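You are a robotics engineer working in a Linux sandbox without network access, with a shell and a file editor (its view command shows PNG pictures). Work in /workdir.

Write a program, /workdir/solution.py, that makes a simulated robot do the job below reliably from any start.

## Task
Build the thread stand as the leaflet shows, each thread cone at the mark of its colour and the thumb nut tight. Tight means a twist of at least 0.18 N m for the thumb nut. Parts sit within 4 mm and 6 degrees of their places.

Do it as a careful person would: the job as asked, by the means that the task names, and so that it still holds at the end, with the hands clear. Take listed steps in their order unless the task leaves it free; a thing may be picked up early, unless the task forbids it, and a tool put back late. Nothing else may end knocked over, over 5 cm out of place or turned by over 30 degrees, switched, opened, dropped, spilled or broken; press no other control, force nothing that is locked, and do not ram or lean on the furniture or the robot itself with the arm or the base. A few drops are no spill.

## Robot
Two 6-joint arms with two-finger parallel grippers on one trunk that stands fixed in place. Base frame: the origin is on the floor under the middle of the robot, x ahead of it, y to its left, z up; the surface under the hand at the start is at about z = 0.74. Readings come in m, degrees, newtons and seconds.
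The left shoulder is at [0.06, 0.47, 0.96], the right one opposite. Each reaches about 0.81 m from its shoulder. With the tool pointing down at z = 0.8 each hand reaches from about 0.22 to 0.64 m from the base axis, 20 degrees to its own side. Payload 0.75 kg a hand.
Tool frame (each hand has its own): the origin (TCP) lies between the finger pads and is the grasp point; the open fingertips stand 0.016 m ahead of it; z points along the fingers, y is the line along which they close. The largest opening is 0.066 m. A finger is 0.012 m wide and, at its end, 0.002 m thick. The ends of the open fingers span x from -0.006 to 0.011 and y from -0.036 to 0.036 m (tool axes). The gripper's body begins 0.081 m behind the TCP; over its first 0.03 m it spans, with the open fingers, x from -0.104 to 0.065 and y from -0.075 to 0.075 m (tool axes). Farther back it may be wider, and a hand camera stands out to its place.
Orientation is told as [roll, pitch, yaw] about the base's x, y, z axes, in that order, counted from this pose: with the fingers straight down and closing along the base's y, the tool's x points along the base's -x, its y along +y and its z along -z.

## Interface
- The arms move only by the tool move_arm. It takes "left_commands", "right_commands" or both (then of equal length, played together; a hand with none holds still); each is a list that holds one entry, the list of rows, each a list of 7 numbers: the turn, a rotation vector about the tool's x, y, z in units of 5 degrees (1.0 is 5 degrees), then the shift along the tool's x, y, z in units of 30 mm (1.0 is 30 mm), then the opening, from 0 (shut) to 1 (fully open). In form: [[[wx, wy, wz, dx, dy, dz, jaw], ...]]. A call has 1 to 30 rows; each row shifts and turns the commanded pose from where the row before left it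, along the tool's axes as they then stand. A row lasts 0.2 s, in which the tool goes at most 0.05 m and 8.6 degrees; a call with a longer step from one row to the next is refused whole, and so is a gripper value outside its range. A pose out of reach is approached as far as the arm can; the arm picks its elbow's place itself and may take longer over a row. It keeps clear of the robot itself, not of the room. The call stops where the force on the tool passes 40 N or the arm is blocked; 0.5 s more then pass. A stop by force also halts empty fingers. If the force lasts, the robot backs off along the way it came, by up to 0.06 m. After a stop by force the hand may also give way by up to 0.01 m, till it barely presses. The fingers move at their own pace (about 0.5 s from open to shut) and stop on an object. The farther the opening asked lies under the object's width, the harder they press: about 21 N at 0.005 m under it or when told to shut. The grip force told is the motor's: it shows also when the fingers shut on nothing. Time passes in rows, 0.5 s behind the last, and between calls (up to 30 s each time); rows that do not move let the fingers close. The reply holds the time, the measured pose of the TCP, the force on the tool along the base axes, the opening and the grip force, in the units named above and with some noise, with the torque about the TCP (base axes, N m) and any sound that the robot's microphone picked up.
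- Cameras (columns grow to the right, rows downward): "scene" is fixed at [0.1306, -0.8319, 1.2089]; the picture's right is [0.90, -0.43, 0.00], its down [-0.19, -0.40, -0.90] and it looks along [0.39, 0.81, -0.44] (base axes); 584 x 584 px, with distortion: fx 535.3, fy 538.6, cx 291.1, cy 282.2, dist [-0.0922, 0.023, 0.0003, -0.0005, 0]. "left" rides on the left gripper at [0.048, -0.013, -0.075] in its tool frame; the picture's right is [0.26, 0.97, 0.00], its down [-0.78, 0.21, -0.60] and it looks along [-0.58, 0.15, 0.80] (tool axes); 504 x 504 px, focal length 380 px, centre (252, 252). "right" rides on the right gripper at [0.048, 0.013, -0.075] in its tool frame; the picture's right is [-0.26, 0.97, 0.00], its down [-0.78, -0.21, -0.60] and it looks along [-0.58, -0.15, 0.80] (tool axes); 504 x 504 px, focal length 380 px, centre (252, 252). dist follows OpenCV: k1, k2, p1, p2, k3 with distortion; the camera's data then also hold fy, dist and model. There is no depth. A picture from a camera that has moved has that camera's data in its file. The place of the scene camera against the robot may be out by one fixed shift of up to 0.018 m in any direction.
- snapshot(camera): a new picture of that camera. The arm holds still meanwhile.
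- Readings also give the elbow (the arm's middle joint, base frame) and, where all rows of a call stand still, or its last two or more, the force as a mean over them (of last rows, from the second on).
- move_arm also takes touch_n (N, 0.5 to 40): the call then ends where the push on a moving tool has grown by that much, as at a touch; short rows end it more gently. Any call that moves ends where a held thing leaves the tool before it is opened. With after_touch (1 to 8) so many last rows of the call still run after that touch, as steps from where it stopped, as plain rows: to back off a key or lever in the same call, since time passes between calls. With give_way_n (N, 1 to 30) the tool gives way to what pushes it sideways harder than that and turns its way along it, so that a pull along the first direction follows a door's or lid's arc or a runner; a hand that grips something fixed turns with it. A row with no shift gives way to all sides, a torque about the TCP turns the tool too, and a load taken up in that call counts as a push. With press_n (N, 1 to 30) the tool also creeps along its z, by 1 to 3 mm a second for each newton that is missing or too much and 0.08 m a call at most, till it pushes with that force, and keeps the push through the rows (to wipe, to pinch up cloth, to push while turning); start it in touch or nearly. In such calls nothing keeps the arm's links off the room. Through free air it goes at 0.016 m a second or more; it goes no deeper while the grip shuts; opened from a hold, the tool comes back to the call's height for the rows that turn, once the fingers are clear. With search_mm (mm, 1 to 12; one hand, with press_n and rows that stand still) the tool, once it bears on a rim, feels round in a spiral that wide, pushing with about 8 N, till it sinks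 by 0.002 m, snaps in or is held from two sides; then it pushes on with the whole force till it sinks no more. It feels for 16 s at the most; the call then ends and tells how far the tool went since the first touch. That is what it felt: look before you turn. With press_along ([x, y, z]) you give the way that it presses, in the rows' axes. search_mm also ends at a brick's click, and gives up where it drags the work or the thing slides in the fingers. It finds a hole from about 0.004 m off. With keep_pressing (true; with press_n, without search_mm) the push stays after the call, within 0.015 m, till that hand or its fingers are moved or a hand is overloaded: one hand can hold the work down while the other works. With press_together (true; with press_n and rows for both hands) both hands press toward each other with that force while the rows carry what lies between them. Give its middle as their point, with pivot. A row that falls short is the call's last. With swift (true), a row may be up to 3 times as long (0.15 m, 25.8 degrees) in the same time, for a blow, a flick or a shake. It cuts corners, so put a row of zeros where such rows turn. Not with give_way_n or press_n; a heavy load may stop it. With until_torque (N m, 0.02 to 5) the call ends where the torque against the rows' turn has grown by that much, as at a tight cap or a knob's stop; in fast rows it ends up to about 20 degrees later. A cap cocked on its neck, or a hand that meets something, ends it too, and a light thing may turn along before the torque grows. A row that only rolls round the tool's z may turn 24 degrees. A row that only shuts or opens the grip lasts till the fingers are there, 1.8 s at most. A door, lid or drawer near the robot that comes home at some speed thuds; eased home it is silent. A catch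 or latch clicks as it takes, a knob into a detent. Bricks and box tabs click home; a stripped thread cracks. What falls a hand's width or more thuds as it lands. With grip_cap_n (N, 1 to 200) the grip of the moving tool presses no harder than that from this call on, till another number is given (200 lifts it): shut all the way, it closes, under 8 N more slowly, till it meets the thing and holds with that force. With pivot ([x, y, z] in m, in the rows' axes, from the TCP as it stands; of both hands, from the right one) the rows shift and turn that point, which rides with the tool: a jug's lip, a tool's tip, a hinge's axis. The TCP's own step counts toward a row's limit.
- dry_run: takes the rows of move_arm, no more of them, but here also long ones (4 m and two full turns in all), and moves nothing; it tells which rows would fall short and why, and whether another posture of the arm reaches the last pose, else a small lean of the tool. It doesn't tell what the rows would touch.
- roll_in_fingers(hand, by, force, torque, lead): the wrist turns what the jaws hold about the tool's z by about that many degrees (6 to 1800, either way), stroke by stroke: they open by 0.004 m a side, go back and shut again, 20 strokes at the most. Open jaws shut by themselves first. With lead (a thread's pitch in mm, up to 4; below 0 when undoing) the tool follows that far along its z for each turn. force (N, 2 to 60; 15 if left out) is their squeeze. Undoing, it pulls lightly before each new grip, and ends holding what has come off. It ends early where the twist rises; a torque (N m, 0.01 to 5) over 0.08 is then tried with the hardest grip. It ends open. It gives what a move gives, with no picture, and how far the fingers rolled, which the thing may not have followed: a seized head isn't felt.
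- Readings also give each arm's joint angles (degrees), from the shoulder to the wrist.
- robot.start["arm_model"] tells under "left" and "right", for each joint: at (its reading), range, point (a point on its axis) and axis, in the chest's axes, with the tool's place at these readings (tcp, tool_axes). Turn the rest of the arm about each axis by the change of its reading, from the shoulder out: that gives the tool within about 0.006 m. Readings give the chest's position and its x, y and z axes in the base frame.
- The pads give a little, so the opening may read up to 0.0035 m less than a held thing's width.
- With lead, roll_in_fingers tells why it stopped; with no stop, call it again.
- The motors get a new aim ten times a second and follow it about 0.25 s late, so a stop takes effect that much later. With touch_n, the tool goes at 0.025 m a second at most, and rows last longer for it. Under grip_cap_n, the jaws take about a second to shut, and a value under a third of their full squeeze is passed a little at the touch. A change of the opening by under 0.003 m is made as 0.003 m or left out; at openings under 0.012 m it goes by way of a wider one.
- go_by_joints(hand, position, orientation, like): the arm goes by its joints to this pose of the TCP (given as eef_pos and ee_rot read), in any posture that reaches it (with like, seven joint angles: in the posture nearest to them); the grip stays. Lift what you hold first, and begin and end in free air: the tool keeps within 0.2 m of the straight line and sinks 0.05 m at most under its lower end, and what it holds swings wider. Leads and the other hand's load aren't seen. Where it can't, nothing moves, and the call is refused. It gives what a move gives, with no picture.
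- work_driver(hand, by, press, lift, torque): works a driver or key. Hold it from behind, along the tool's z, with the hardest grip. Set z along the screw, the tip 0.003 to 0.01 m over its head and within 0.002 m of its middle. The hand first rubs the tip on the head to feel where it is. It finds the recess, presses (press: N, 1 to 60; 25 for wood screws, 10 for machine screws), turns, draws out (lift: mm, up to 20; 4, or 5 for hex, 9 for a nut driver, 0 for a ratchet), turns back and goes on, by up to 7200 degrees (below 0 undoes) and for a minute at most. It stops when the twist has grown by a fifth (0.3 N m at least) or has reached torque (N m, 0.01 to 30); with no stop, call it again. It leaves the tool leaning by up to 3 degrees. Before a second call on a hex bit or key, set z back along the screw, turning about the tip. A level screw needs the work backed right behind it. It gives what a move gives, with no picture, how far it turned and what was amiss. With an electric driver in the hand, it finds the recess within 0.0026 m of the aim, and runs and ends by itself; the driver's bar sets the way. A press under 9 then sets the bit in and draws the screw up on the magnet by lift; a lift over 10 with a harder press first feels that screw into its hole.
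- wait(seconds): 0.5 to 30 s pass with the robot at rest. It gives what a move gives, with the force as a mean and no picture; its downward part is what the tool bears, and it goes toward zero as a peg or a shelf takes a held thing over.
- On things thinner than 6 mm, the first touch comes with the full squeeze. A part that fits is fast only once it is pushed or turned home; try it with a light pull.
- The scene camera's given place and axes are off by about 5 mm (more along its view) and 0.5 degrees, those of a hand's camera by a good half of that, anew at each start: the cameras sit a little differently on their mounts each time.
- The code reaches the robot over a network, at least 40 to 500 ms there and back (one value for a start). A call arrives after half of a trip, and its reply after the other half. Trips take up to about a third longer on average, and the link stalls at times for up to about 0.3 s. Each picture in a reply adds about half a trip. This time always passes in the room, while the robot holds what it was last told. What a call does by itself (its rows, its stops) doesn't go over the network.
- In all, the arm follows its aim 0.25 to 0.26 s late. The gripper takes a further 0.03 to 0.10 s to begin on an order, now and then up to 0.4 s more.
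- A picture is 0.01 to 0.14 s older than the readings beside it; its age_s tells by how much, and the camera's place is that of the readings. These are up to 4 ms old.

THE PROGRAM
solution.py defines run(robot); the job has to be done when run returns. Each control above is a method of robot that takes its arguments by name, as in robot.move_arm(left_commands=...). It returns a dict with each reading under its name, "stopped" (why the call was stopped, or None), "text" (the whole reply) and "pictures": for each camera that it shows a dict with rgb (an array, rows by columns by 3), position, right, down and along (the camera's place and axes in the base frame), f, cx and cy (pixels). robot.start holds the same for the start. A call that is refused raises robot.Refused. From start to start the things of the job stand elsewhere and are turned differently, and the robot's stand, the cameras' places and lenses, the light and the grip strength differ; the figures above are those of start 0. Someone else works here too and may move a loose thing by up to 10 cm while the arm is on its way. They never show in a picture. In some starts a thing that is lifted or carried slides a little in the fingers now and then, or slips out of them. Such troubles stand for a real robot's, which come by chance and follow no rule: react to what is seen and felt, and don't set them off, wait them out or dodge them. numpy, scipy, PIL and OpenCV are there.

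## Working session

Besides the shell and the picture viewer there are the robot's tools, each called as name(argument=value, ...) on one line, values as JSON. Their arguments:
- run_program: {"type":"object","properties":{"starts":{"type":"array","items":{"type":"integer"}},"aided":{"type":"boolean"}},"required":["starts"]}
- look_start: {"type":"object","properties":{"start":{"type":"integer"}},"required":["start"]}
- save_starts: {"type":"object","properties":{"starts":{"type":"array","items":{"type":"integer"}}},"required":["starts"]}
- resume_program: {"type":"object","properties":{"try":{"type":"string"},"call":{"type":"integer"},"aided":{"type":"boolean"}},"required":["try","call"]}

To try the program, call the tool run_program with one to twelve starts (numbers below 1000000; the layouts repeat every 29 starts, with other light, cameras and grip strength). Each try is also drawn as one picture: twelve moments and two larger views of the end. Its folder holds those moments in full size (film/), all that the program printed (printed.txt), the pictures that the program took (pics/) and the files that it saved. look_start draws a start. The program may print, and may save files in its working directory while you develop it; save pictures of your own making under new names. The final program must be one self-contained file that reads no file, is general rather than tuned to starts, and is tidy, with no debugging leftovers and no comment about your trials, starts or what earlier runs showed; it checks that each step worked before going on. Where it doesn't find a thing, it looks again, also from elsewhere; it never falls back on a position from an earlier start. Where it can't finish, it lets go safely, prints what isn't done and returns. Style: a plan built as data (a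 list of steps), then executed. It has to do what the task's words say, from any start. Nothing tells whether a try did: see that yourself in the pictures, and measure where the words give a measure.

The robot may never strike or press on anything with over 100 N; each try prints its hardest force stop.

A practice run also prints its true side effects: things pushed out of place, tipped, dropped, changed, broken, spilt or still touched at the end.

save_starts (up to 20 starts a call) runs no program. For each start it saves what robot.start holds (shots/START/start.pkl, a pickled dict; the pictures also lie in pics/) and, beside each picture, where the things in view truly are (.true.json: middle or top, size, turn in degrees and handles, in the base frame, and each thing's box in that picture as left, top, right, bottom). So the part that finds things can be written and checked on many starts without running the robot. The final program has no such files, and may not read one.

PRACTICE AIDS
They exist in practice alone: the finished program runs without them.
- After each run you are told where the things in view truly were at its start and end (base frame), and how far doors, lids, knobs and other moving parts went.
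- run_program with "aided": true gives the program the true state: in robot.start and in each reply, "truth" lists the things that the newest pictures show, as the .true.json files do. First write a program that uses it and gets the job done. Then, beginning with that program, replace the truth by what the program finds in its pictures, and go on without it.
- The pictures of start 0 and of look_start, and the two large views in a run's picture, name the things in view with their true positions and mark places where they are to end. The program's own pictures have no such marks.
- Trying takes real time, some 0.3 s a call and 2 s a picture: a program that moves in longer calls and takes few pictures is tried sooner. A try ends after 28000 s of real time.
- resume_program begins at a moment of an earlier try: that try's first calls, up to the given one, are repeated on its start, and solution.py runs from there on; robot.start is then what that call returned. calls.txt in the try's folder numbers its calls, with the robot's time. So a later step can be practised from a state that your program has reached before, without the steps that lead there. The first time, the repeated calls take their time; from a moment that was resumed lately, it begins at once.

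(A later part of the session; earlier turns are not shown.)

```bash
cd /workdir && ls && wc -l src/*.py && cat full.py && cat mk.py
```

```text
a.txt
an3.py
b.txt
ba0.py
dev.py
e1.py
e10.py
e11.py
e12.py
e13.py
e14.py
e15.py
e16.py
e17.py
e18.py
e19.py
e2.py
e20.py
e3.py
e4.py
e5.py
e6.py
e7.py
e8.py
e9.py
ev.sh
fing.py
fn.sh
full.py
kin.py
lg.sh
mem.log
mk.py
mock.py
mont.py
p1.py
p10.py
p11.py
p12.py
p13.py
p14.py
p15.py
p2.py
p3.py
p4.py
p5.py
p6.py
p7.py
p8.py
p9.py
pics
rec.py
runs
shots
solution.py
src
src_027
start0
stats.py
t1.py
t10.py
t11.py
t12.py
t13.py
t14.py
t15.py
t16.py
t17.py
t18.py
t19.py
t2.py
t20.py
t21.py
t22.py
t23.py
t24.py
t25.py
t26.py
t27.py
t28.py
t29.py
t3.py
t30.py
t31.py
t32.py
t33.py
t34.py
t35.py
t36.py
t37.py
t38.py
t39.py
t4.py
t40.py
t41.py
t42.py
t5.py
t6.py
t7.py
t8.py
t9.py
top.py
v
w0.pkl
w13.pkl
w20.pkl
w27.pkl
xlib.py
   110 src/10_geom.py
   131 src/15_kin.py
   127 src/20_shape.py
   139 src/25_parts.py
   227 src/30_view.py
   117 src/40_calib.py
   170 src/45_arm.py
   151 src/50_world.py
   174 src/60_find.py
   264 src/65_watch.py
   162 src/70_grasp.py
   200 src/80_work.py
   132 src/85_drag.py
   183 src/87_fit.py
    72 src/90_plan.py
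  2359 total
def run(robot):
    k,done=begin(robot)
    try:
        for i,step in list(enumerate(PLAN))[done or 0:STOP]:
            log('STEP',i,step.words); TAG[0]=STEP[0]=step.words
            if not carry_out(k,step): log('FAILED',step.words); save_state('failed',i); break
            save_state('s%d'%(i+1),i+1)
        else: log('ALL DONE', 'grip %.1f'%GRIP[0])
    except Exception: log(traceback.format_exc()); save_state('failed',i)
    dump()
GRIP=[0]
def t_grip(s,r,p,w):
    if p is not True and w==0: GRIP[0]=s.reply[s.hand+'_grasp_force']
trace(Arm,'grip',t_grip)
def t_cap(s,r,p):
    if p is True and time.time()-T0>CAP: raise RuntimeError('dev time cap')
trace(Arm,'look',t_cap)
STOP=99; CAP=2900
TRIES=3
# python mk.py script.py [run state]...  -> solution.py
import sys,glob,base64,zlib,pickle
src=''.join(open(f).read() for f in sorted(glob.glob('/workdir/src/*.py')))
st=[]
for r,n in zip(sys.argv[2::2],sys.argv[3::2]):
    f=glob.glob(f'/workdir/runs/{r}*/state_{n}.pkl')[0]; b=open(f,'rb').read(); st.append(base64.b64encode(zlib.compress(b)).decode()); print(f,'call',pickle.loads(b)['call'])
open('/workdir/solution.py','w').write(src+'\nSTATE=%r\n'%st+open('/workdir/rec.py').read()+open(sys.argv[1]).read())
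compile(open('/workdir/solution.py').read(),'s','exec')
```

```bash
cd /workdir && cat src/90_plan.py && cat rec.py && cat ev.sh && cat fn.sh
```

```text
# ------------------------------------------------------------------ the job

class Worker(Fitter):
    def look_around(self):
        for arm in self.arms.values():
            arm.go_by_joints(arm.home)
        for arm in self.arms.values():
            self.watch.calibrate(arm, 6)
        self.watch.survey()

    def lay_out(self, name):
        """Passes a part to the right hand while the table between the arms is still free."""
        thing = self.world.one(name)
        for _ in range(4):
            if thing.place[1] < -0.15 or norm((thing.place - shoulder('right'))[:2]) < 0.64:
                return
            self.set_aside([thing])
        raise Trouble(f'the {name} cannot be passed to the right hand')

    def stand_clear(self):
        for arm in self.arms.values():
            self.world.go_home(arm)

    def give_up(self):
        for arm in self.arms.values():
            if arm.held:
                self.set_down(arm)
        self.stand_clear()


Step = namedtuple('Step', 'words action arguments')

PLAN = [
    Step('find the parts', Worker.look_around, ()),
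    *[Step(f'lay out the {name}', Worker.lay_out, (name,)) for name in ('guide arm', 'thumb nut')],
    Step('slide the base within reach', Worker.bring_base, ()),
    *[Step(f'pin {boss + 1}', Worker.mount, ('pin', boss)) for boss in (0, 1, 2, 3)],
    *[Step(f'plate {boss + 1}', Worker.mount, ('plate', boss)) for boss in (0, 1, 2, 3)],
    *[Step(f'holder {boss + 1}', Worker.mount, ('holder', boss)) for boss in (3, 2, 1, 0)],
    *[Step(f'cone {boss + 1}', Worker.mount, ('cone', boss)) for boss in (3, 2, 1, 0)],
    Step('lower mast', Worker.mount, ('lower mast',)),
    Step('upper mast', Worker.mount, ('upper mast',)),
    Step('guide arm', Worker.mount, ('guide arm',)),
    Step('thumb nut', Worker.screw_on, ('thumb nut',)),
    Step('hands clear', Worker.stand_clear, ()),
]
GIVE_UP = Step('let go', Worker.give_up, ())
TRIES = 6


def carry_out(worker, step):
    """Tries a step until it has worked; tells whether it has."""
    for _ in range(TRIES):
        try:
            worker.recover()
            step.action(worker, *step.arguments)
            return True
        except (Trouble, worker.robot.Refused) as trouble:
            print(f'{step.words}: {trouble}')
    return False


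def run(robot):
    worker = Worker(robot)
    for done, step in enumerate(PLAN):
        if not carry_out(worker, step):
            carry_out(worker, GIVE_UP)
            print('Not done: ' + ', '.join(step.words for step in PLAN[done:]) + '.')
            return
    print('The thread stand is built.')

import pickle,time,traceback,base64,zlib
np.set_printoptions(precision=1,suppress=True,linewidth=200)
import resource; VF=open('views.pkl','wb'); VIEWS=[]; TAG=['']; LOGF=open('dev.txt','w'); NC=[0]; T0=time.time()
def log(*a): print('[%d]'%NC[0],*a,file=LOGF,flush=True)
U6=np.array([MM]*3+[DEG]*3)
_look=Arm.look
def _rec(self):
    v=_look(self); w=WK[0].world
    pickle.dump(dict(tag=TAG[0],hand=self.hand,f=v.focal,pose=v.pose,doubt=v.doubt,width=self.width,mount=self.calibration.mount(self.hand),tool=self.pose,motors=self.motors,
      held=self.held and self.held.kind.name,in_hand=self.in_hand,things=things_of(w),call=NC[0],table=w.table),VF); VF.flush(); v.n=len(VIEWS); VIEWS.append(0); return v
Arm.look=_rec
WK=[None]
def things_of(w): return [(t.kind.name,t.pose,w.things.index(t.host) if t.host else -1,t.held,t.seat and tuple(t.seat),t.lost,t.fitted) for t in w.things]
def dump(**k): pickle.dump(dict(cal=WK[0].calibration.__dict__,**k),open('end.pkl','wb'))
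class Counting:
    def __init__(s,r): s.r=r; s.start=r.start; s.Refused=r.Refused; s.last=r.start
    def __getattr__(s,n):
        def f(**k):
            NC[0]+=1; o=getattr(s.r,n)(**k)
            if 'left_eef_pos' in o: s.last=o
            if o.get('truth'): check_truth(o['truth'])
            if o.get('stopped'): log('STOPPED',n,o['stopped'],*[a.calibration.tool(h,joints_for(h,read_pose(o,h)))[:3,3]/MM for h,a in WK[0].arms.items() if h+'_commands' in k])
            if 'out of reach' in o.get('text',''): log('CLIPPED',[l for l in o['text'].split('\n') if 'reach' in l])
            for l in o.get('text','').split('\n'):
                if 'sound' in l.lower() or 'heard' in l.lower(): log('SOUND',l[:200])
            return o
        return f
def save_state(name,extra=None):
    k=WK[0]; w=k.world
    S=dict(cal=k.calibration.__dict__,things=things_of(w),table=w.table,known=w.known,marks=w.marks,call=NC[0],extra=extra,
      arms={h:(a.aim,a.bias,a.jaw,w.things.index(a.held) if a.held else -1,a.in_hand,a.motors,a.width) for h,a in k.arms.items()})
    pickle.dump(S,open('state_%s.pkl'%name,'wb')); log('state',name,'t=%.0f real=%.0f cpu=%.0f mb=%.0f'%(k.robot.last['t'],time.time()-T0,time.process_time(),resource.getrusage(resource.RUSAGE_SELF).ru_maxrss/1e3))
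def load_state(k,S):
    w=k.world; k.calibration.__dict__.update(S['cal']); w.table,w.known=S['table'],S['known']; NC[0]=S['call']
    w.things[:]=[Thing(KINDS[r[0]],r[1],None,r[4] and Seat(*r[4]) if len(r)>4 else None,r[3],len(r)>4 and r[5],r[6] if len(r)>6 else bool(r[4])) for r in S['things']]; w.marks=S.get('marks',COLOURS)
    for t,r in zip(w.things,S['things']):
        t.host=w.things[r[2]] if r[2]>=0 else None
        if len(r)==4 and t.host is w.things[0]: t.seat=seat_for(t.kind.name,int(np.argmin([abs(b[1]*MM-carry(inv(w.things[0].pose),t.place)[1]) for b in BOSSES])))
    for h,a in k.arms.items():
        a.aim,a.bias,a.jaw,i,a.in_hand,a.motors,a.width=S['arms'][h]; a.held=w.things[i] if i>=0 else None
    return S['extra']
def trace(cls,name,f):
    old=getattr(cls,name)
    def new(self,*a,**k):
        pre=f(self,None,True,*a,**k)
        try: r=old(self,*a,**k)
        except Trouble as e: log('  trouble in',name,':',e); raise
        f(self,r,(pre,),*a,**k); return r
    setattr(cls,name,new)
FITS=[]
_fi=Fit.__init__
def _fit(self,*a,**k): _fi(self,*a,**k); FITS[:]=[self]
Fit.__init__=_fit
def t_fit(s,r,p,view,thing,*a):
    if p is True: return thing.pose
    log('  fit',thing.kind.name,'v%d'%view.n,r,'sup %.2f n %d'%(FITS[0].support,FITS[0].count),gap(p[0],FITS[0].pose)/U6)
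def t_loose(s,r,p,*a):
    if p is not True: FITS[:]=[r]
trace(Watch,'fit_loose',t_loose)
def t_held(s,r,p,view,arm):
    if p is True: return arm.in_hand
    P=carry(inv(p[0]),PAD); d=(carry(FITS[0].pose,P)-PAD)/MM; a=gap(p[0],FITS[0].pose)[3:]/DEG
    log('  held v%d'%view.n,r,'sup %.2f n %d'%(FITS[0].support,FITS[0].count),d,a,'SLID '+arm.held.kind.name if r and (norm(d)>4 or norm(a)>4) else '')
def t_pick(s,r,p,thing,way,tool):
    if p is True: TAG[0]='pick '+thing.kind.name; log('pick',thing.kind.name,way[0],'tilt %d side %d'%(round(way[1]/DEG),way[2]/DEG),thing.place/MM,'q',joints_for(way[0],tool)/DEG)
    else: log('  width %.1f'%(r.width/MM),'in hand',r.in_hand[:3,3]/MM)
def t_settle(s,r,p,goal,*a,**k):
    if p is True: return NC[0]
    log('  settle',NC[0]-p[0],'calls miss %.1f'%(r/MM),gap(s.pose,goal)/U6)
def t_line(s,r,p,goal,*a,**k):
    if p is not True: log('  line short',gap(s.pose,goal)/U6,'F',np.array(s.reply[s.hand+'_force']))
def t_alone(s,r,p,view,thing,*a):
    if p is True: return thing.pose
    log('  alone',thing.kind.name,'v%d'%view.n,r,'sup %.2f n %d'%(FITS[0].support,FITS[0].count),gap(p[0],FITS[0].pose)/U6)
def t_wig(s,r,p,arm,pose):
    if p is True: return s.height_over(arm,pose)
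    log('  wiggle %.1f -> %.1f'%(p[0]/MM,s.height_over(arm,pose)/MM))
def t_ins(s,r,p,arm,*a):
    if p is not True: log('  inserted at %.1f'%(s.height_over(arm,r)/MM))
def t_entry(s,r,p,arm,seat,pose,end):
    if p is not True and not r: log('  NO ENTRY',arm.held.kind.name,gap(pose,arm.part)/U6)
trace(Fitter,'try_entry',t_entry)
def t_push(s,r,p,poses,force):
    if p is not True and np.ndim(force)==0: log('  sink short',gap(s.part,poses[-1])/U6)
trace(Arm,'push',t_push)
def t_like(s,r,p,views,thing,area):
    if p is not True and r[0]<.72 and r[0]>.4: log('  likeliest',thing.kind.name,'%.2f'%r[0],r[1][:3,3]/MM)
trace(Watch,'likeliest',t_like)
def t_roll(s,r,p,a,**k):
    if p is not True and a>0: log('  roll %d'%(a/DEG),r and round(r,2))
def t_put(s,r,p,arm,pose):
    if p is True: log('  put down at',pose[:3,3]/MM)
def t_search(s,r,p,thing):
    if p is True: TAG[0]='search '+thing.kind.name; log('search',thing.kind.name,thing.place/MM)
    else: log('  found at',thing.place/MM,thing.pose[:3,2])
for c,n,f in ((Watch,'fit',t_fit),(Watch,'fit_held',t_held),(Watch,'fit_alone',t_alone),(Watch,'search',t_search),(Handler,'pick',t_pick),(Handler,'put_down',t_put),(Arm,'settle',t_settle),(Arm,'line',t_line),(Arm,'roll',t_roll),(Fitter,'wiggle',t_wig),(Fitter,'insert',t_ins)): trace(c,n,f)
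_print=print
def print(*a,**k):
    if k: _print(*a,**k)
    else: log('PRINT',*a)
def begin(robot):
    k=WK[0]=Worker(Counting(robot))
    SS=[pickle.loads(zlib.decompress(base64.b64decode(x))) for x in STATE]
    return k,(load_state(k,min(SS,key=lambda S:sum(norm(S['arms'][h][5]-a.motors) for h,a in k.arms.items()))) if SS else None)
def t_both(s,r,p,aims):
    if p is not True: log('  both',*[np.r_[a.pose[:3,3]/MM,a.width/MM,a.reply[h+'_force']] for h,a in s.arms.items()])
trace(Hauler,'move_both',t_both)
def t_follow(s,r,p,path,*a,**k):
    if p is True: return s.q
    if len(path)==1 and DEEP: log('     step asked',(path[0]-p[0])/DEG*10,'got',(s.q-p[0])/DEG*10,'bias',s.bias/DEG*10)
DEEP=False
trace(Arm,'follow',t_follow)

def t_clear(s,r,p,*a):
    if p is True: return NC[0]
    if NC[0]>p[0]: save_state('cleared')
trace(Hauler,'clear_way',t_clear)

NAMES={'thread stand base':'base','spool pin':'pin','spool plate':'plate','cone holder':'holder','thread guide':'guide arm','pin block':'rack'}
SAID={}; STEP=['']
def check_truth(truth):
    k=WK[0]; w=k.world
    if not w.known: return
    for t in truth:
        n=NAMES.get(t['name'],t['name'].replace('thread ',''))
        if n=='leaflet' or not w.all(n): continue
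        c=np.array(t['centre']); D=KINDS[n].shape.data[:,:3]; mid=(D.min(0)+D.max(0))/2
        if n=='pin': mid=UP*.05
        if 'cone' in n or n=='base': mid=UP*D[:,2].max()/2
        if n=='base' and 'slide' in STEP[0]: continue
        P={x:x.pose for x in w.all(n)}
        for a in k.arms.values():
            if a.held in P: P[a.held]=a.calibration.tool(a.hand,joints_for(a.hand,read_pose(k.robot.last,a.hand)))@a.in_hand
        x=min(P,key=lambda x:norm(carry(P[x],mid)-c)); d=c-carry(P[x],mid)
        if n=='rack': d[2]=0
        if (norm(d)>(.012 if x.held else .013) or (t['tilt']>8 and not x.held)) and norm(SAID.get(x,np.zeros(3))-d)>.008:
            SAID[x]=d; log('TRUTH',n,'held' if x.held else '',c/MM,'off',d/MM,'tilt',t['tilt'],'yaw',t['yaw'])
#!/bin/bash
# ev.sh run : the notable events of each start
for d in $(ls -dv runs/$1*); do echo "== $d $(grep ' state ' $d/dev.txt | tail -1)"; awk '/ STEP /{st=$0; sub(/^\[[0-9]+\] STEP [0-9]+ /,"",st)} /PRINT|SLID|NO ENTRY|TRUTH|STOPPED|CLIPPED|SOUND|FAILED|DONE|Error|search|found at/{ if ($0 !~ /torque grew|trouble in|TRUTH base/) print $0}' $d/dev.txt | sed 's/  */ /g; s/\[ /[/g; s/move_arm stopped in //; s/; the commanded.*//' | cut -c1-${2:-130} | head -${3:-14}; done
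seg () 
{ 
    awk -v a=$2 -v b=$3 '{n=substr($1,2)+0} n>=a&&n<=b' runs/$1/dev.txt | sed 's/ sd \[.*//; s/  */ /g; s/\[ /[/g; s/move_arm stopped in //; s/; the commanded.*//' | grep -v "${4:-xxxx}" | cut -c1-${5:-125}
}
```

```bash
cd /workdir && python mk.py full.py && cp -r src src_031 && wc solution.py
```

```text
  2518  14769 123595 solution.py
```

run_program(starts=[12,14,15,16,21,23,13,17,20,25], aided=true)

```text
start 12: the program ran to its end; ended at 2153 s after 983 calls; force stops 0; side effects: none; picture: runs/031_start12/film.png
truly, at the start (base frame, m): thread stand base middle [0.495, 0.045, 0.768], turned -90.0 degrees; spool pin middle [0.526, -0.196, 0.796], turned -90.0 degrees; spool plate middle [0.446, -0.178, 0.744], turned 159.0 degrees; cone holder middle [0.392, 0.396, 0.759], turned -79.0 degrees; blue thread cone middle [0.488, 0.359, 0.795], turned 121.0 degrees; spool pin middle [0.526, -0.231, 0.796], turned -90.0 degrees; spool plate middle [0.314, -0.194, 0.744], turned -89.0 degrees; cone holder middle [0.305, 0.328, 0.759], turned 67.0 degrees; orange thread cone middle [0.684, 0.365, 0.795], turned 7.0 degrees; spool pin middle [0.525, -0.266, 0.796], turned -90.0 degrees; cone holder middle [0.651, 0.482, 0.759], turned 143.0 degrees; red thread cone middle [0.426, 0.275, 0.795], turned 9.0 degrees; spool pin middle [0.525, -0.301, 0.796], turned -90.0 degrees; cone holder middle [0.564, 0.309, 0.759], turned 25.0 degrees; green thread cone middle [0.567, 0.496, 0.795], turned -59.0 degrees; lower mast middle [0.525, -0.386, 0.813], turned -90.0 degrees
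truly, at the end (base frame, m): thread stand base middle [0.324, -0.05, 0.768], turned -85.0 degrees; spool plate middle [0.303, 0.059, 0.776], turned 178.0 degrees; blue thread cone middle [0.304, 0.059, 0.836], turned 82.0 degrees; spool plate middle [0.308, -0.014, 0.776], turned 9.0 degrees; orange thread cone middle [0.31, -0.015, 0.836], turned -48.0 degrees; spool plate middle [0.322, -0.162, 0.776], turned 66.0 degrees; red thread cone middle [0.317, -0.09, 0.836], turned -30.0 degrees; spool plate middle [0.315, -0.088, 0.776], turned 47.0 degrees; green thread cone middle [0.322, -0.163, 0.836], turned -100.0 degrees; lower mast middle [0.37, -0.046, 0.82], turned 5.0 degrees; upper mast middle [0.369, -0.046, 0.914], turned 6.0 degrees; thread guide middle [0.342, -0.048, 0.956], turned -85.0 degrees; thumb nut middle [0.368, -0.046, 0.974], turned -103.0 degrees; pin block middle [0.521, -0.294, 0.754], turned -90.0 degrees

start 14: the program ran to its end; ended at 1996 s after 854 calls; force stops 0; side effects: none; picture: runs/031_start14/film.png
truly, at the start (base frame, m): thread stand base middle [0.495, 0.045, 0.768], turned -90.0 degrees; spool pin middle [0.502, -0.202, 0.796], turned -105.0 degrees; spool plate middle [0.335, -0.238, 0.744], turned -74.0 degrees; cone holder middle [0.55, 0.395, 0.759], turned 87.0 degrees; blue thread cone middle [0.353, 0.297, 0.795], turned -125.0 degrees; spool pin middle [0.493, -0.235, 0.796], turned -105.0 degrees; spool plate middle [0.341, -0.148, 0.744], turned -61.0 degrees; cone holder middle [0.536, 0.24, 0.759], turned -102.0 degrees; orange thread cone middle [0.611, 0.312, 0.795], turned 158.0 degrees; spool pin middle [0.484, -0.269, 0.796], turned -105.0 degrees; spool plate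 middle [0.692, -0.249, 0.744], turned 91.0 degrees; cone holder middle [0.74, 0.374, 0.759], turned -36.0 degrees; red thread cone middle [0.46, 0.27, 0.795], turned 30.0 degrees; spool pin middle [0.475, -0.303, 0.796], turned -105.0 degrees; spool plate middle [0.669, -0.445, 0.744], turned 167.0 degrees; cone holder middle [0.323, 0.406, 0.759], turned 13.0 degrees
truly, at the end (base frame, m): thread stand base middle [0.323, -0.045, 0.768], turned -84.0 degrees; spool plate middle [0.307, -0.01, 0.776], turned -9.0 degrees; blue thread cone middle [0.299, 0.062, 0.836], turned -157.0 degrees; spool plate middle [0.298, 0.064, 0.776], turned -54.0 degrees; orange thread cone middle [0.305, -0.01, 0.836], turned 103.0 degrees; spool plate middle [0.323, -0.157, 0.776], turned -138.0 degrees; red thread cone middle [0.317, -0.084, 0.836], turned -12.0 degrees; spool plate middle [0.314, -0.083, 0.776], turned -142.0 degrees; green thread cone middle [0.323, -0.156, 0.836], turned 108.0 degrees; lower mast middle [0.368, -0.04, 0.82], turned -84.0 degrees; upper mast middle [0.367, -0.04, 0.914], turned 6.0 degrees; thread guide middle [0.34, -0.043, 0.956], turned -85.0 degrees; thumb nut middle [0.366, -0.04, 0.974], turned -18.0 degrees; pin block middle [0.476, -0.296, 0.754], turned -105.0 degrees

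start 15: the program ran to its end; ended at 1719 s after 850 calls; force stops 0; side effects: none; picture: runs/031_start15/film.png
truly, at the start (base frame, m): thread stand base middle [0.488, 0.03, 0.768], turned -93.0 degrees; spool plate middle [0.357, -0.237, 0.744], turned 168.0 degrees; cone holder middle [0.402, 0.451, 0.759], turned 20.0 degrees; blue thread cone middle [0.373, 0.381, 0.795], turned -100.0 degrees; spool pin middle [0.555, -0.206, 0.796], turned -88.0 degrees; spool plate middle [0.396, -0.376, 0.744], turned -165.0 degrees; cone holder middle [0.331, 0.314, 0.759], turned -18.0 degrees; orange thread cone middle [0.639, 0.256, 0.795], turned -79.0 degrees; spool pin middle [0.556, -0.241, 0.796], turned -88.0 degrees; spool plate middle [0.471, -0.19, 0.744], turned -130.0 degrees; cone holder middle [0.506, 0.275, 0.759], turned -79.0 degrees; red thread cone middle [0.387, 0.24, 0.795], turned -56.0 degrees; spool pin middle [0.556, -0.276, 0.796], turned -88.0 degrees; spool plate middle [0.315, -0.388, 0.744], turned -4.0 degrees; cone holder middle [0.587, 0.392, 0.759], turned -26.0 degrees; green thread cone middle [0.47, 0.491, 0.795], turned -67.0 degrees
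truly, at the end (base frame, m): thread stand base middle [0.326, -0.055, 0.768], turned -85.0 degrees; blue thread cone middle [0.304, 0.054, 0.836], turned -140.0 degrees; orange thread cone middle [0.313, -0.02, 0.836], turned -134.0 degrees; spool plate middle [0.325, -0.166, 0.776], turned 32.0 degrees; green thread cone middle [0.324, -0.165, 0.836], turned -105.0 degrees; upper mast middle [0.371, -0.051, 0.914], turned 5.0 degrees; thread guide middle [0.344, -0.053, 0.956], turned -85.0 degrees; thumb nut middle [0.37, -0.051, 0.974], turned 162.0 degrees; pin block middle [0.551, -0.27, 0.754], turned -86.0 degrees

start 16: the program ran to its end; ended at 1620 s after 833 calls; force stops 0; side effects: none; picture: runs/031_start16/film.png
truly, at the start (base frame, m): thread stand base middle [0.457, 0.036, 0.768], turned -91.0 degrees; spool pin middle [0.422, -0.184, 0.796], turned -58.0 degrees; spool plate middle [0.33, -0.218, 0.744], turned -72.0 degrees; cone holder middle [0.336, 0.233, 0.759], turned -113.0 degrees; blue thread cone middle [0.396, 0.322, 0.795], turned 8.0 degrees; spool pin middle [0.441, -0.214, 0.796], turned -58.0 degrees; spool plate middle [0.287, -0.378, 0.744], turned -18.0 degrees; cone holder middle [0.368, 0.435, 0.759], turned -26.0 degrees; orange thread cone middle [0.525, 0.347, 0.795], turned -81.0 degrees; spool pin middle [0.459, -0.244, 0.796], turned -58.0 degrees; spool plate middle [0.627, -0.373, 0.744], turned -97.0 degrees; cone holder middle [0.465, 0.41, 0.759], turned 23.0 degrees; red thread cone middle [0.491, 0.254, 0.795], turned -115.0 degrees; spool pin middle [0.478, -0.273, 0.796], turned -58.0 degrees; spool plate middle [0.72, -0.26, 0.744], turned -138.0 degrees; cone holder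 middle [0.301, 0.353, 0.759], turned 77.0 degrees
truly, at the end (base frame, m): thread stand base middle [0.324, -0.045, 0.768], turned -85.0 degrees; spool plate middle [0.302, 0.065, 0.776], turned -67.0 degrees; blue thread cone middle [0.304, 0.064, 0.836], turned -18.0 degrees; spool plate middle [0.315, -0.083, 0.776], turned 18.0 degrees; orange thread cone middle [0.309, -0.011, 0.836], turned -135.0 degrees; spool plate middle [0.308, -0.008, 0.776], turned -16.0 degrees; red thread cone middle [0.315, -0.084, 0.836], turned -151.0 degrees; spool plate middle [0.322, -0.156, 0.776], turned 48.0 degrees; green thread cone middle [0.319, -0.157, 0.836], turned 115.0 degrees; lower mast middle [0.369, -0.041, 0.82], turned -85.0 degrees; upper mast middle [0.368, -0.041, 0.914], turned 5.0 degrees; thread guide middle [0.341, -0.043, 0.956], turned -86.0 degrees; thumb nut middle [0.367, -0.041, 0.974], turned 17.0 degrees; pin block middle [0.478, -0.281, 0.754], turned -56.0 degrees

start 21: the program ran to its end; ended at 1091 s after 467 calls; force stops 0; side effects: none; picture: runs/031_start21/film.png
truly, at the start (base frame, m): thread stand base middle [0.448, 0.092, 0.768], turned -88.0 degrees; spool pin middle [0.505, -0.111, 0.796], turned -93.0 degrees; spool plate middle [0.288, -0.182, 0.744], turned 52.0 degrees; cone holder middle [0.268, 0.226, 0.759], turned -52.0 degrees; blue thread cone middle [0.448, 0.319, 0.795], turned -105.0 degrees; spool pin middle [0.503, -0.146, 0.796], turned -93.0 degrees; spool plate middle [0.317, -0.414, 0.744], turned -91.0 degrees; cone holder middle [0.673, 0.338, 0.759], turned -148.0 degrees; orange thread cone middle [0.601, 0.336, 0.795], turned -171.0 degrees; spool pin middle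 [0.502, -0.181, 0.796], turned -93.0 degrees; spool plate middle [0.397, -0.256, 0.744], turned 149.0 degrees; cone holder middle [0.375, 0.471, 0.759], turned 115.0 degrees; red thread cone middle [0.353, 0.308, 0.795], turned 21.0 degrees; spool pin middle [0.5, -0.216, 0.796], turned -93.0 degrees; spool plate middle [0.267, -0.287, 0.744], turned 170.0 degrees; cone holder middle [0.266, 0.341, 0.759], turned 55.0 degrees
truly, at the end (base frame, m): thread stand base middle [0.288, -0.023, 0.768], turned -86.0 degrees; spool pin middle [0.279, -0.061, 0.802], turned -69.0 degrees; spool plate middle [0.269, 0.087, 0.776], turned 22.0 degrees; cone holder middle [0.36, 0.385, 0.759], turned 113.0 degrees; blue thread cone middle [0.448, 0.319, 0.795], turned -105.0 degrees; spool pin middle [0.268, 0.087, 0.802], turned -124.0 degrees; spool plate middle [0.279, -0.061, 0.776], turned -57.0 degrees; cone holder middle [0.673, 0.338, 0.759], turned -148.0 degrees; orange thread cone middle [0.601, 0.336, 0.795], turned -171.0 degrees; spool pin middle [0.274, 0.013, 0.802], turned -118.0 degrees; spool plate middle [0.274, 0.014, 0.776], turned -103.0 degrees; cone holder middle [0.375, 0.471, 0.759], turned 115.0 degrees; red thread cone middle [0.601, 0.506, 0.795], turned 50.0 degrees; spool pin middle [0.285, -0.135, 0.802], turned 73.0 degrees; spool plate middle [0.285, -0.135, 0.776], turned 10.0 degrees; cone holder middle [0.285, -0.135, 0.8], turned 180.0 degrees

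start 23: the program ran to its end; ended at 1442 s after 399 calls; force stops 0; side effects: ts guide on the floor; picture: runs/031_start23/film.png
truly, at the start (base frame, m): thread stand base middle [0.545, 0.045, 0.768], turned -90.0 degrees; spool pin middle [0.6, -0.159, 0.796], turned -97.0 degrees; spool plate middle [0.461, -0.43, 0.744], turned 175.0 degrees; cone holder middle [0.557, 0.445, 0.759], turned -110.0 degrees; blue thread cone middle [0.53, 0.34, 0.795], turned 50.0 degrees; spool pin middle [0.596, -0.194, 0.796], turned -97.0 degrees; spool plate middle [0.439, -0.239, 0.744], turned -89.0 degrees; cone holder middle [0.324, 0.362, 0.759], turned -163.0 degrees; orange thread cone middle [0.629, 0.313, 0.795], turned -106.0 degrees; spool pin middle [0.591, -0.229, 0.796], turned -97.0 degrees; spool plate middle [0.391, -0.133, 0.744], turned -146.0 degrees; cone holder middle [0.72, 0.316, 0.759], turned -115.0 degrees; red thread cone middle [0.54, 0.24, 0.795], turned -85.0 degrees; spool pin middle [0.587, -0.263, 0.796], turned -97.0 degrees; spool plate middle [0.475, -0.342, 0.744], turned -109.0 degrees; cone holder middle [0.432, 0.346, 0.759], turned -173.0 degrees
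truly, at the end (base frame, m): thread stand base middle [0.376, -0.098, 0.768], turned -86.0 degrees; spool pin middle [0.6, -0.159, 0.796], turned -97.0 degrees; spool plate middle [0.461, -0.43, 0.744], turned 175.0 degrees; cone holder middle [0.557, 0.445, 0.759], turned -110.0 degrees; blue thread cone middle [0.53, 0.34, 0.795], turned 50.0 degrees; spool pin middle [0.596, -0.194, 0.796], turned -97.0 degrees; spool plate middle [0.371, -0.486, 0.744], turned -117.0 degrees; orange thread cone middle [0.629, 0.313, 0.795], turned -106.0 degrees; spool pin middle [0.591, -0.229, 0.796], turned -97.0 degrees; spool plate middle [0.581, -0.455, 0.744], turned 168.0 degrees; cone holder middle [0.72, 0.316, 0.759], turned -115.0 degrees; red thread cone middle [0.402, 0.473, 0.795], turned -57.0 degrees; spool pin middle [0.587, -0.263, 0.796], turned -97.0 degrees; spool plate middle [0.475, -0.342, 0.744], turned -109.0 degrees; cone holder middle [0.432, 0.346, 0.759], turned -173.0 degrees; green thread cone middle [0.647, 0.48, 0.795], turned -49.0 degrees

start 13: the program ran to its end; ended at 2033 s after 958 calls; force stops 0; side effects: none; picture: runs/031_start13/film.png
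truly, at the start (base frame, m): thread stand base middle [0.55, 0.058, 0.768], turned -88.0 degrees; spool pin middle [0.596, -0.184, 0.796], turned -90.0 degrees; spool plate middle [0.391, -0.397, 0.744], turned -139.0 degrees; cone holder middle [0.427, 0.233, 0.759], turned 178.0 degrees; blue thread cone middle [0.593, 0.352, 0.795], turned 117.0 degrees; spool pin middle [0.596, -0.219, 0.796], turned -90.0 degrees; spool plate middle [0.338, -0.3, 0.744], turned -32.0 degrees; cone holder middle [0.51, 0.35, 0.759], turned -118.0 degrees; orange thread cone middle [0.712, 0.317, 0.795], turned -70.0 degrees; spool pin middle [0.596, -0.254, 0.796], turned -90.0 degrees; spool plate middle [0.398, -0.183, 0.744], turned -41.0 degrees; cone holder middle [0.745, 0.413, 0.759], turned -4.0 degrees; red thread cone middle [0.545, 0.267, 0.795], turned -173.0 degrees; spool pin middle [0.596, -0.289, 0.796], turned -90.0 degrees; spool plate middle [0.469, -0.308, 0.744], turned 77.0 degrees; cone holder middle [0.368, 0.256, 0.759], turned -156.0 degrees
truly, at the end (base frame, m): thread stand base middle [0.37, -0.082, 0.768], turned -88.0 degrees; spool plate middle [0.359, -0.12, 0.776], turned -116.0 degrees; blue thread cone middle [0.354, 0.027, 0.836], turned 72.0 degrees; spool plate middle [0.357, -0.046, 0.776], turned 46.0 degrees; orange thread cone middle [0.357, -0.046, 0.836], turned -115.0 degrees; spool plate middle [0.353, 0.029, 0.776], turned -30.0 degrees; red thread cone middle [0.361, -0.119, 0.836], turned 173.0 degrees; spool plate middle [0.363, -0.194, 0.776], turned 110.0 degrees; green thread cone middle [0.365, -0.192, 0.836], turned 36.0 degrees; lower mast middle [0.415, -0.08, 0.82], turned -88.0 degrees; upper mast middle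 [0.414, -0.081, 0.914], turned 2.0 degrees; thread guide middle [0.387, -0.082, 0.955], turned -88.0 degrees; thumb nut middle [0.413, -0.081, 0.98], turned -11.0 degrees; leaflet middle [0.744, 0.045, 0.873], turned -90.0 degrees; pin block middle [0.586, -0.284, 0.754], turned -89.0 degrees

start 17: the program ran to its end; ended at 1408 s after 708 calls; force stops 0; side effects: none; picture: runs/031_start17/film.png
truly, at the start (base frame, m): thread stand base middle [0.432, 0.024, 0.768], turned -88.0 degrees; spool pin middle [0.493, -0.173, 0.796], turned -95.0 degrees; cone holder middle [0.263, 0.248, 0.759], turned -97.0 degrees; blue thread cone middle [0.478, 0.356, 0.795], turned -151.0 degrees; spool pin middle [0.49, -0.208, 0.796], turned -95.0 degrees; spool plate middle [0.611, -0.282, 0.744], turned 97.0 degrees; cone holder middle [0.418, 0.438, 0.759], turned 45.0 degrees; orange thread cone middle [0.613, 0.337, 0.795], turned 176.0 degrees; spool pin middle [0.487, -0.243, 0.796], turned -95.0 degrees; spool plate middle [0.332, -0.273, 0.744], turned -58.0 degrees; cone holder middle [0.272, 0.304, 0.759], turned -83.0 degrees; red thread cone middle [0.46, 0.252, 0.795], turned 51.0 degrees; spool pin middle [0.484, -0.277, 0.796], turned -95.0 degrees; spool plate middle [0.258, -0.174, 0.744], turned 145.0 degrees; cone holder middle [0.287, 0.401, 0.759], turned 68.0 degrees; green thread cone middle [0.652, 0.452, 0.795], turned -146.0 degrees
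truly, at the end (base frame, m): thread stand base middle [0.297, -0.023, 0.768], turned -86.0 degrees; spool plate middle [0.292, -0.134, 0.776], turned -70.0 degrees; blue thread cone middle [0.279, 0.087, 0.836], turned 168.0 degrees; spool plate middle [0.278, 0.087, 0.776], turned 85.0 degrees; orange thread cone middle [0.284, 0.013, 0.836], turned 133.0 degrees; spool plate middle [0.283, 0.013, 0.776], turned -131.0 degrees; red thread cone middle [0.287, -0.06, 0.836], turned 12.0 degrees; spool plate middle [0.287, -0.061, 0.776], turned -17.0 degrees; green thread cone middle [0.293, -0.134, 0.836], turned 174.0 degrees; lower mast middle [0.343, -0.02, 0.819], turned 3.0 degrees; upper mast middle [0.343, -0.02, 0.914], turned 3.0 degrees; thread guide middle [0.54, -0.539, 0.751], turned 172.0 degrees; thumb nut middle [0.608, -0.361, 0.747], turned -93.0 degrees; pin block middle [0.482, -0.272, 0.754], turned -94.0 degrees

start 20: the program ran to its end; ended at 2847 s after 1256 calls; force stops 0; side effects: none; picture: runs/031_start20/film.png
truly, at the start (base frame, m): thread stand base middle [0.582, 0.089, 0.768], turned -94.0 degrees; spool pin middle [0.685, -0.153, 0.796], turned -89.0 degrees; spool plate middle [0.45, -0.378, 0.744], turned -11.0 degrees; cone holder middle [0.454, 0.318, 0.759], turned 96.0 degrees; blue thread cone middle [0.544, 0.405, 0.795], turned -95.0 degrees; spool pin middle [0.685, -0.188, 0.796], turned -89.0 degrees; spool plate middle [0.436, -0.243, 0.744], turned -57.0 degrees; cone holder middle [0.401, 0.274, 0.759], turned -11.0 degrees; orange thread cone middle [0.625, 0.362, 0.795], turned 85.0 degrees; spool pin middle [0.686, -0.223, 0.796], turned -89.0 degrees; spool plate middle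 [0.412, -0.136, 0.744], turned 61.0 degrees; cone holder middle [0.504, 0.305, 0.759], turned -71.0 degrees; red thread cone middle [0.576, 0.285, 0.795], turned -173.0 degrees; spool pin middle [0.687, -0.258, 0.796], turned -89.0 degrees; spool plate middle [0.531, -0.151, 0.744], turned -176.0 degrees; cone holder middle [0.398, 0.345, 0.759], turned -69.0 degrees
truly, at the end (base frame, m): thread stand base middle [0.422, -0.125, 0.768], turned -90.0 degrees; spool plate middle [0.41, -0.014, 0.776], turned 19.0 degrees; blue thread cone middle [0.41, -0.015, 0.836], turned -160.0 degrees; spool plate middle [0.409, -0.162, 0.776], turned -42.0 degrees; orange thread cone middle [0.411, -0.088, 0.836], turned 52.0 degrees; spool plate middle [0.411, -0.088, 0.776], turned 123.0 degrees; red thread cone middle [0.409, -0.162, 0.836], turned 157.0 degrees; spool plate middle [0.41, -0.236, 0.776], turned -148.0 degrees; green thread cone middle [0.408, -0.237, 0.836], turned -110.0 degrees; lower mast middle [0.468, -0.125, 0.819], turned -90.0 degrees; upper mast middle [0.468, -0.125, 0.914], turned -90.0 degrees; thread guide middle [0.405, 0.463, 0.751], turned 90.0 degrees; thumb nut middle [0.519, -0.372, 0.747], turned 59.0 degrees

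start 25: the program ran to its end; ended at 557 s after 189 calls; force stops 0; side effects: none; picture: runs/031_start25/film.png
truly, at the start (base frame, m): thread stand base middle [0.448, 0.046, 0.768], turned -95.0 degrees; spool pin middle [0.491, -0.158, 0.796], turned -87.0 degrees; spool plate middle [0.284, -0.24, 0.744], turned -86.0 degrees; cone holder middle [0.419, 0.433, 0.759], turned -11.0 degrees; blue thread cone middle [0.515, 0.336, 0.795], turned 171.0 degrees; spool pin middle [0.493, -0.193, 0.796], turned -87.0 degrees; spool plate middle [0.406, -0.178, 0.744], turned 95.0 degrees; cone holder middle [0.347, 0.347, 0.759], turned 178.0 degrees; orange thread cone middle [0.699, 0.364, 0.795], turned -179.0 degrees; spool pin middle [0.494, -0.228, 0.796], turned -87.0 degrees; spool plate middle [0.407, -0.417, 0.744], turned 97.0 degrees; cone holder middle [0.412, 0.371, 0.759], turned 60.0 degrees; red thread cone middle [0.322, 0.259, 0.795], turned -125.0 degrees; spool pin middle [0.496, -0.262, 0.796], turned -87.0 degrees; spool plate middle [0.3, -0.45, 0.744], turned -91.0 degrees; cone holder middle [0.308, 0.133, 0.759], turned -75.0 degrees
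truly, at the end (base frame, m): thread stand base middle [0.28, 0.03, 0.768], turned -88.0 degrees; spool pin middle [0.491, -0.158, 0.796], turned -87.0 degrees; spool plate middle [0.284, -0.24, 0.744], turned -86.0 degrees; cone holder middle [0.419, 0.433, 0.759], turned -11.0 degrees; blue thread cone middle [0.515, 0.336, 0.795], turned 171.0 degrees; spool pin middle [0.493, -0.193, 0.796], turned -87.0 degrees; spool plate middle [0.406, -0.178, 0.744], turned 95.0 degrees; cone holder middle [0.347, 0.347, 0.759], turned 178.0 degrees; orange thread cone middle [0.699, 0.364, 0.795], turned -179.0 degrees; spool pin middle [0.494, -0.228, 0.796], turned -87.0 degrees; spool plate middle [0.407, -0.417, 0.744], turned 97.0 degrees; cone holder middle [0.412, 0.371, 0.759], turned 60.0 degrees; red thread cone middle [0.324, 0.502, 0.795], turned -75.0 degrees; spool pin middle [0.496, -0.262, 0.796], turned -87.0 degrees; spool plate middle [0.3, -0.45, 0.744], turned -91.0 degrees; cone holder middle [0.418, 0.292, 0.759], turned -46.0 degrees
```

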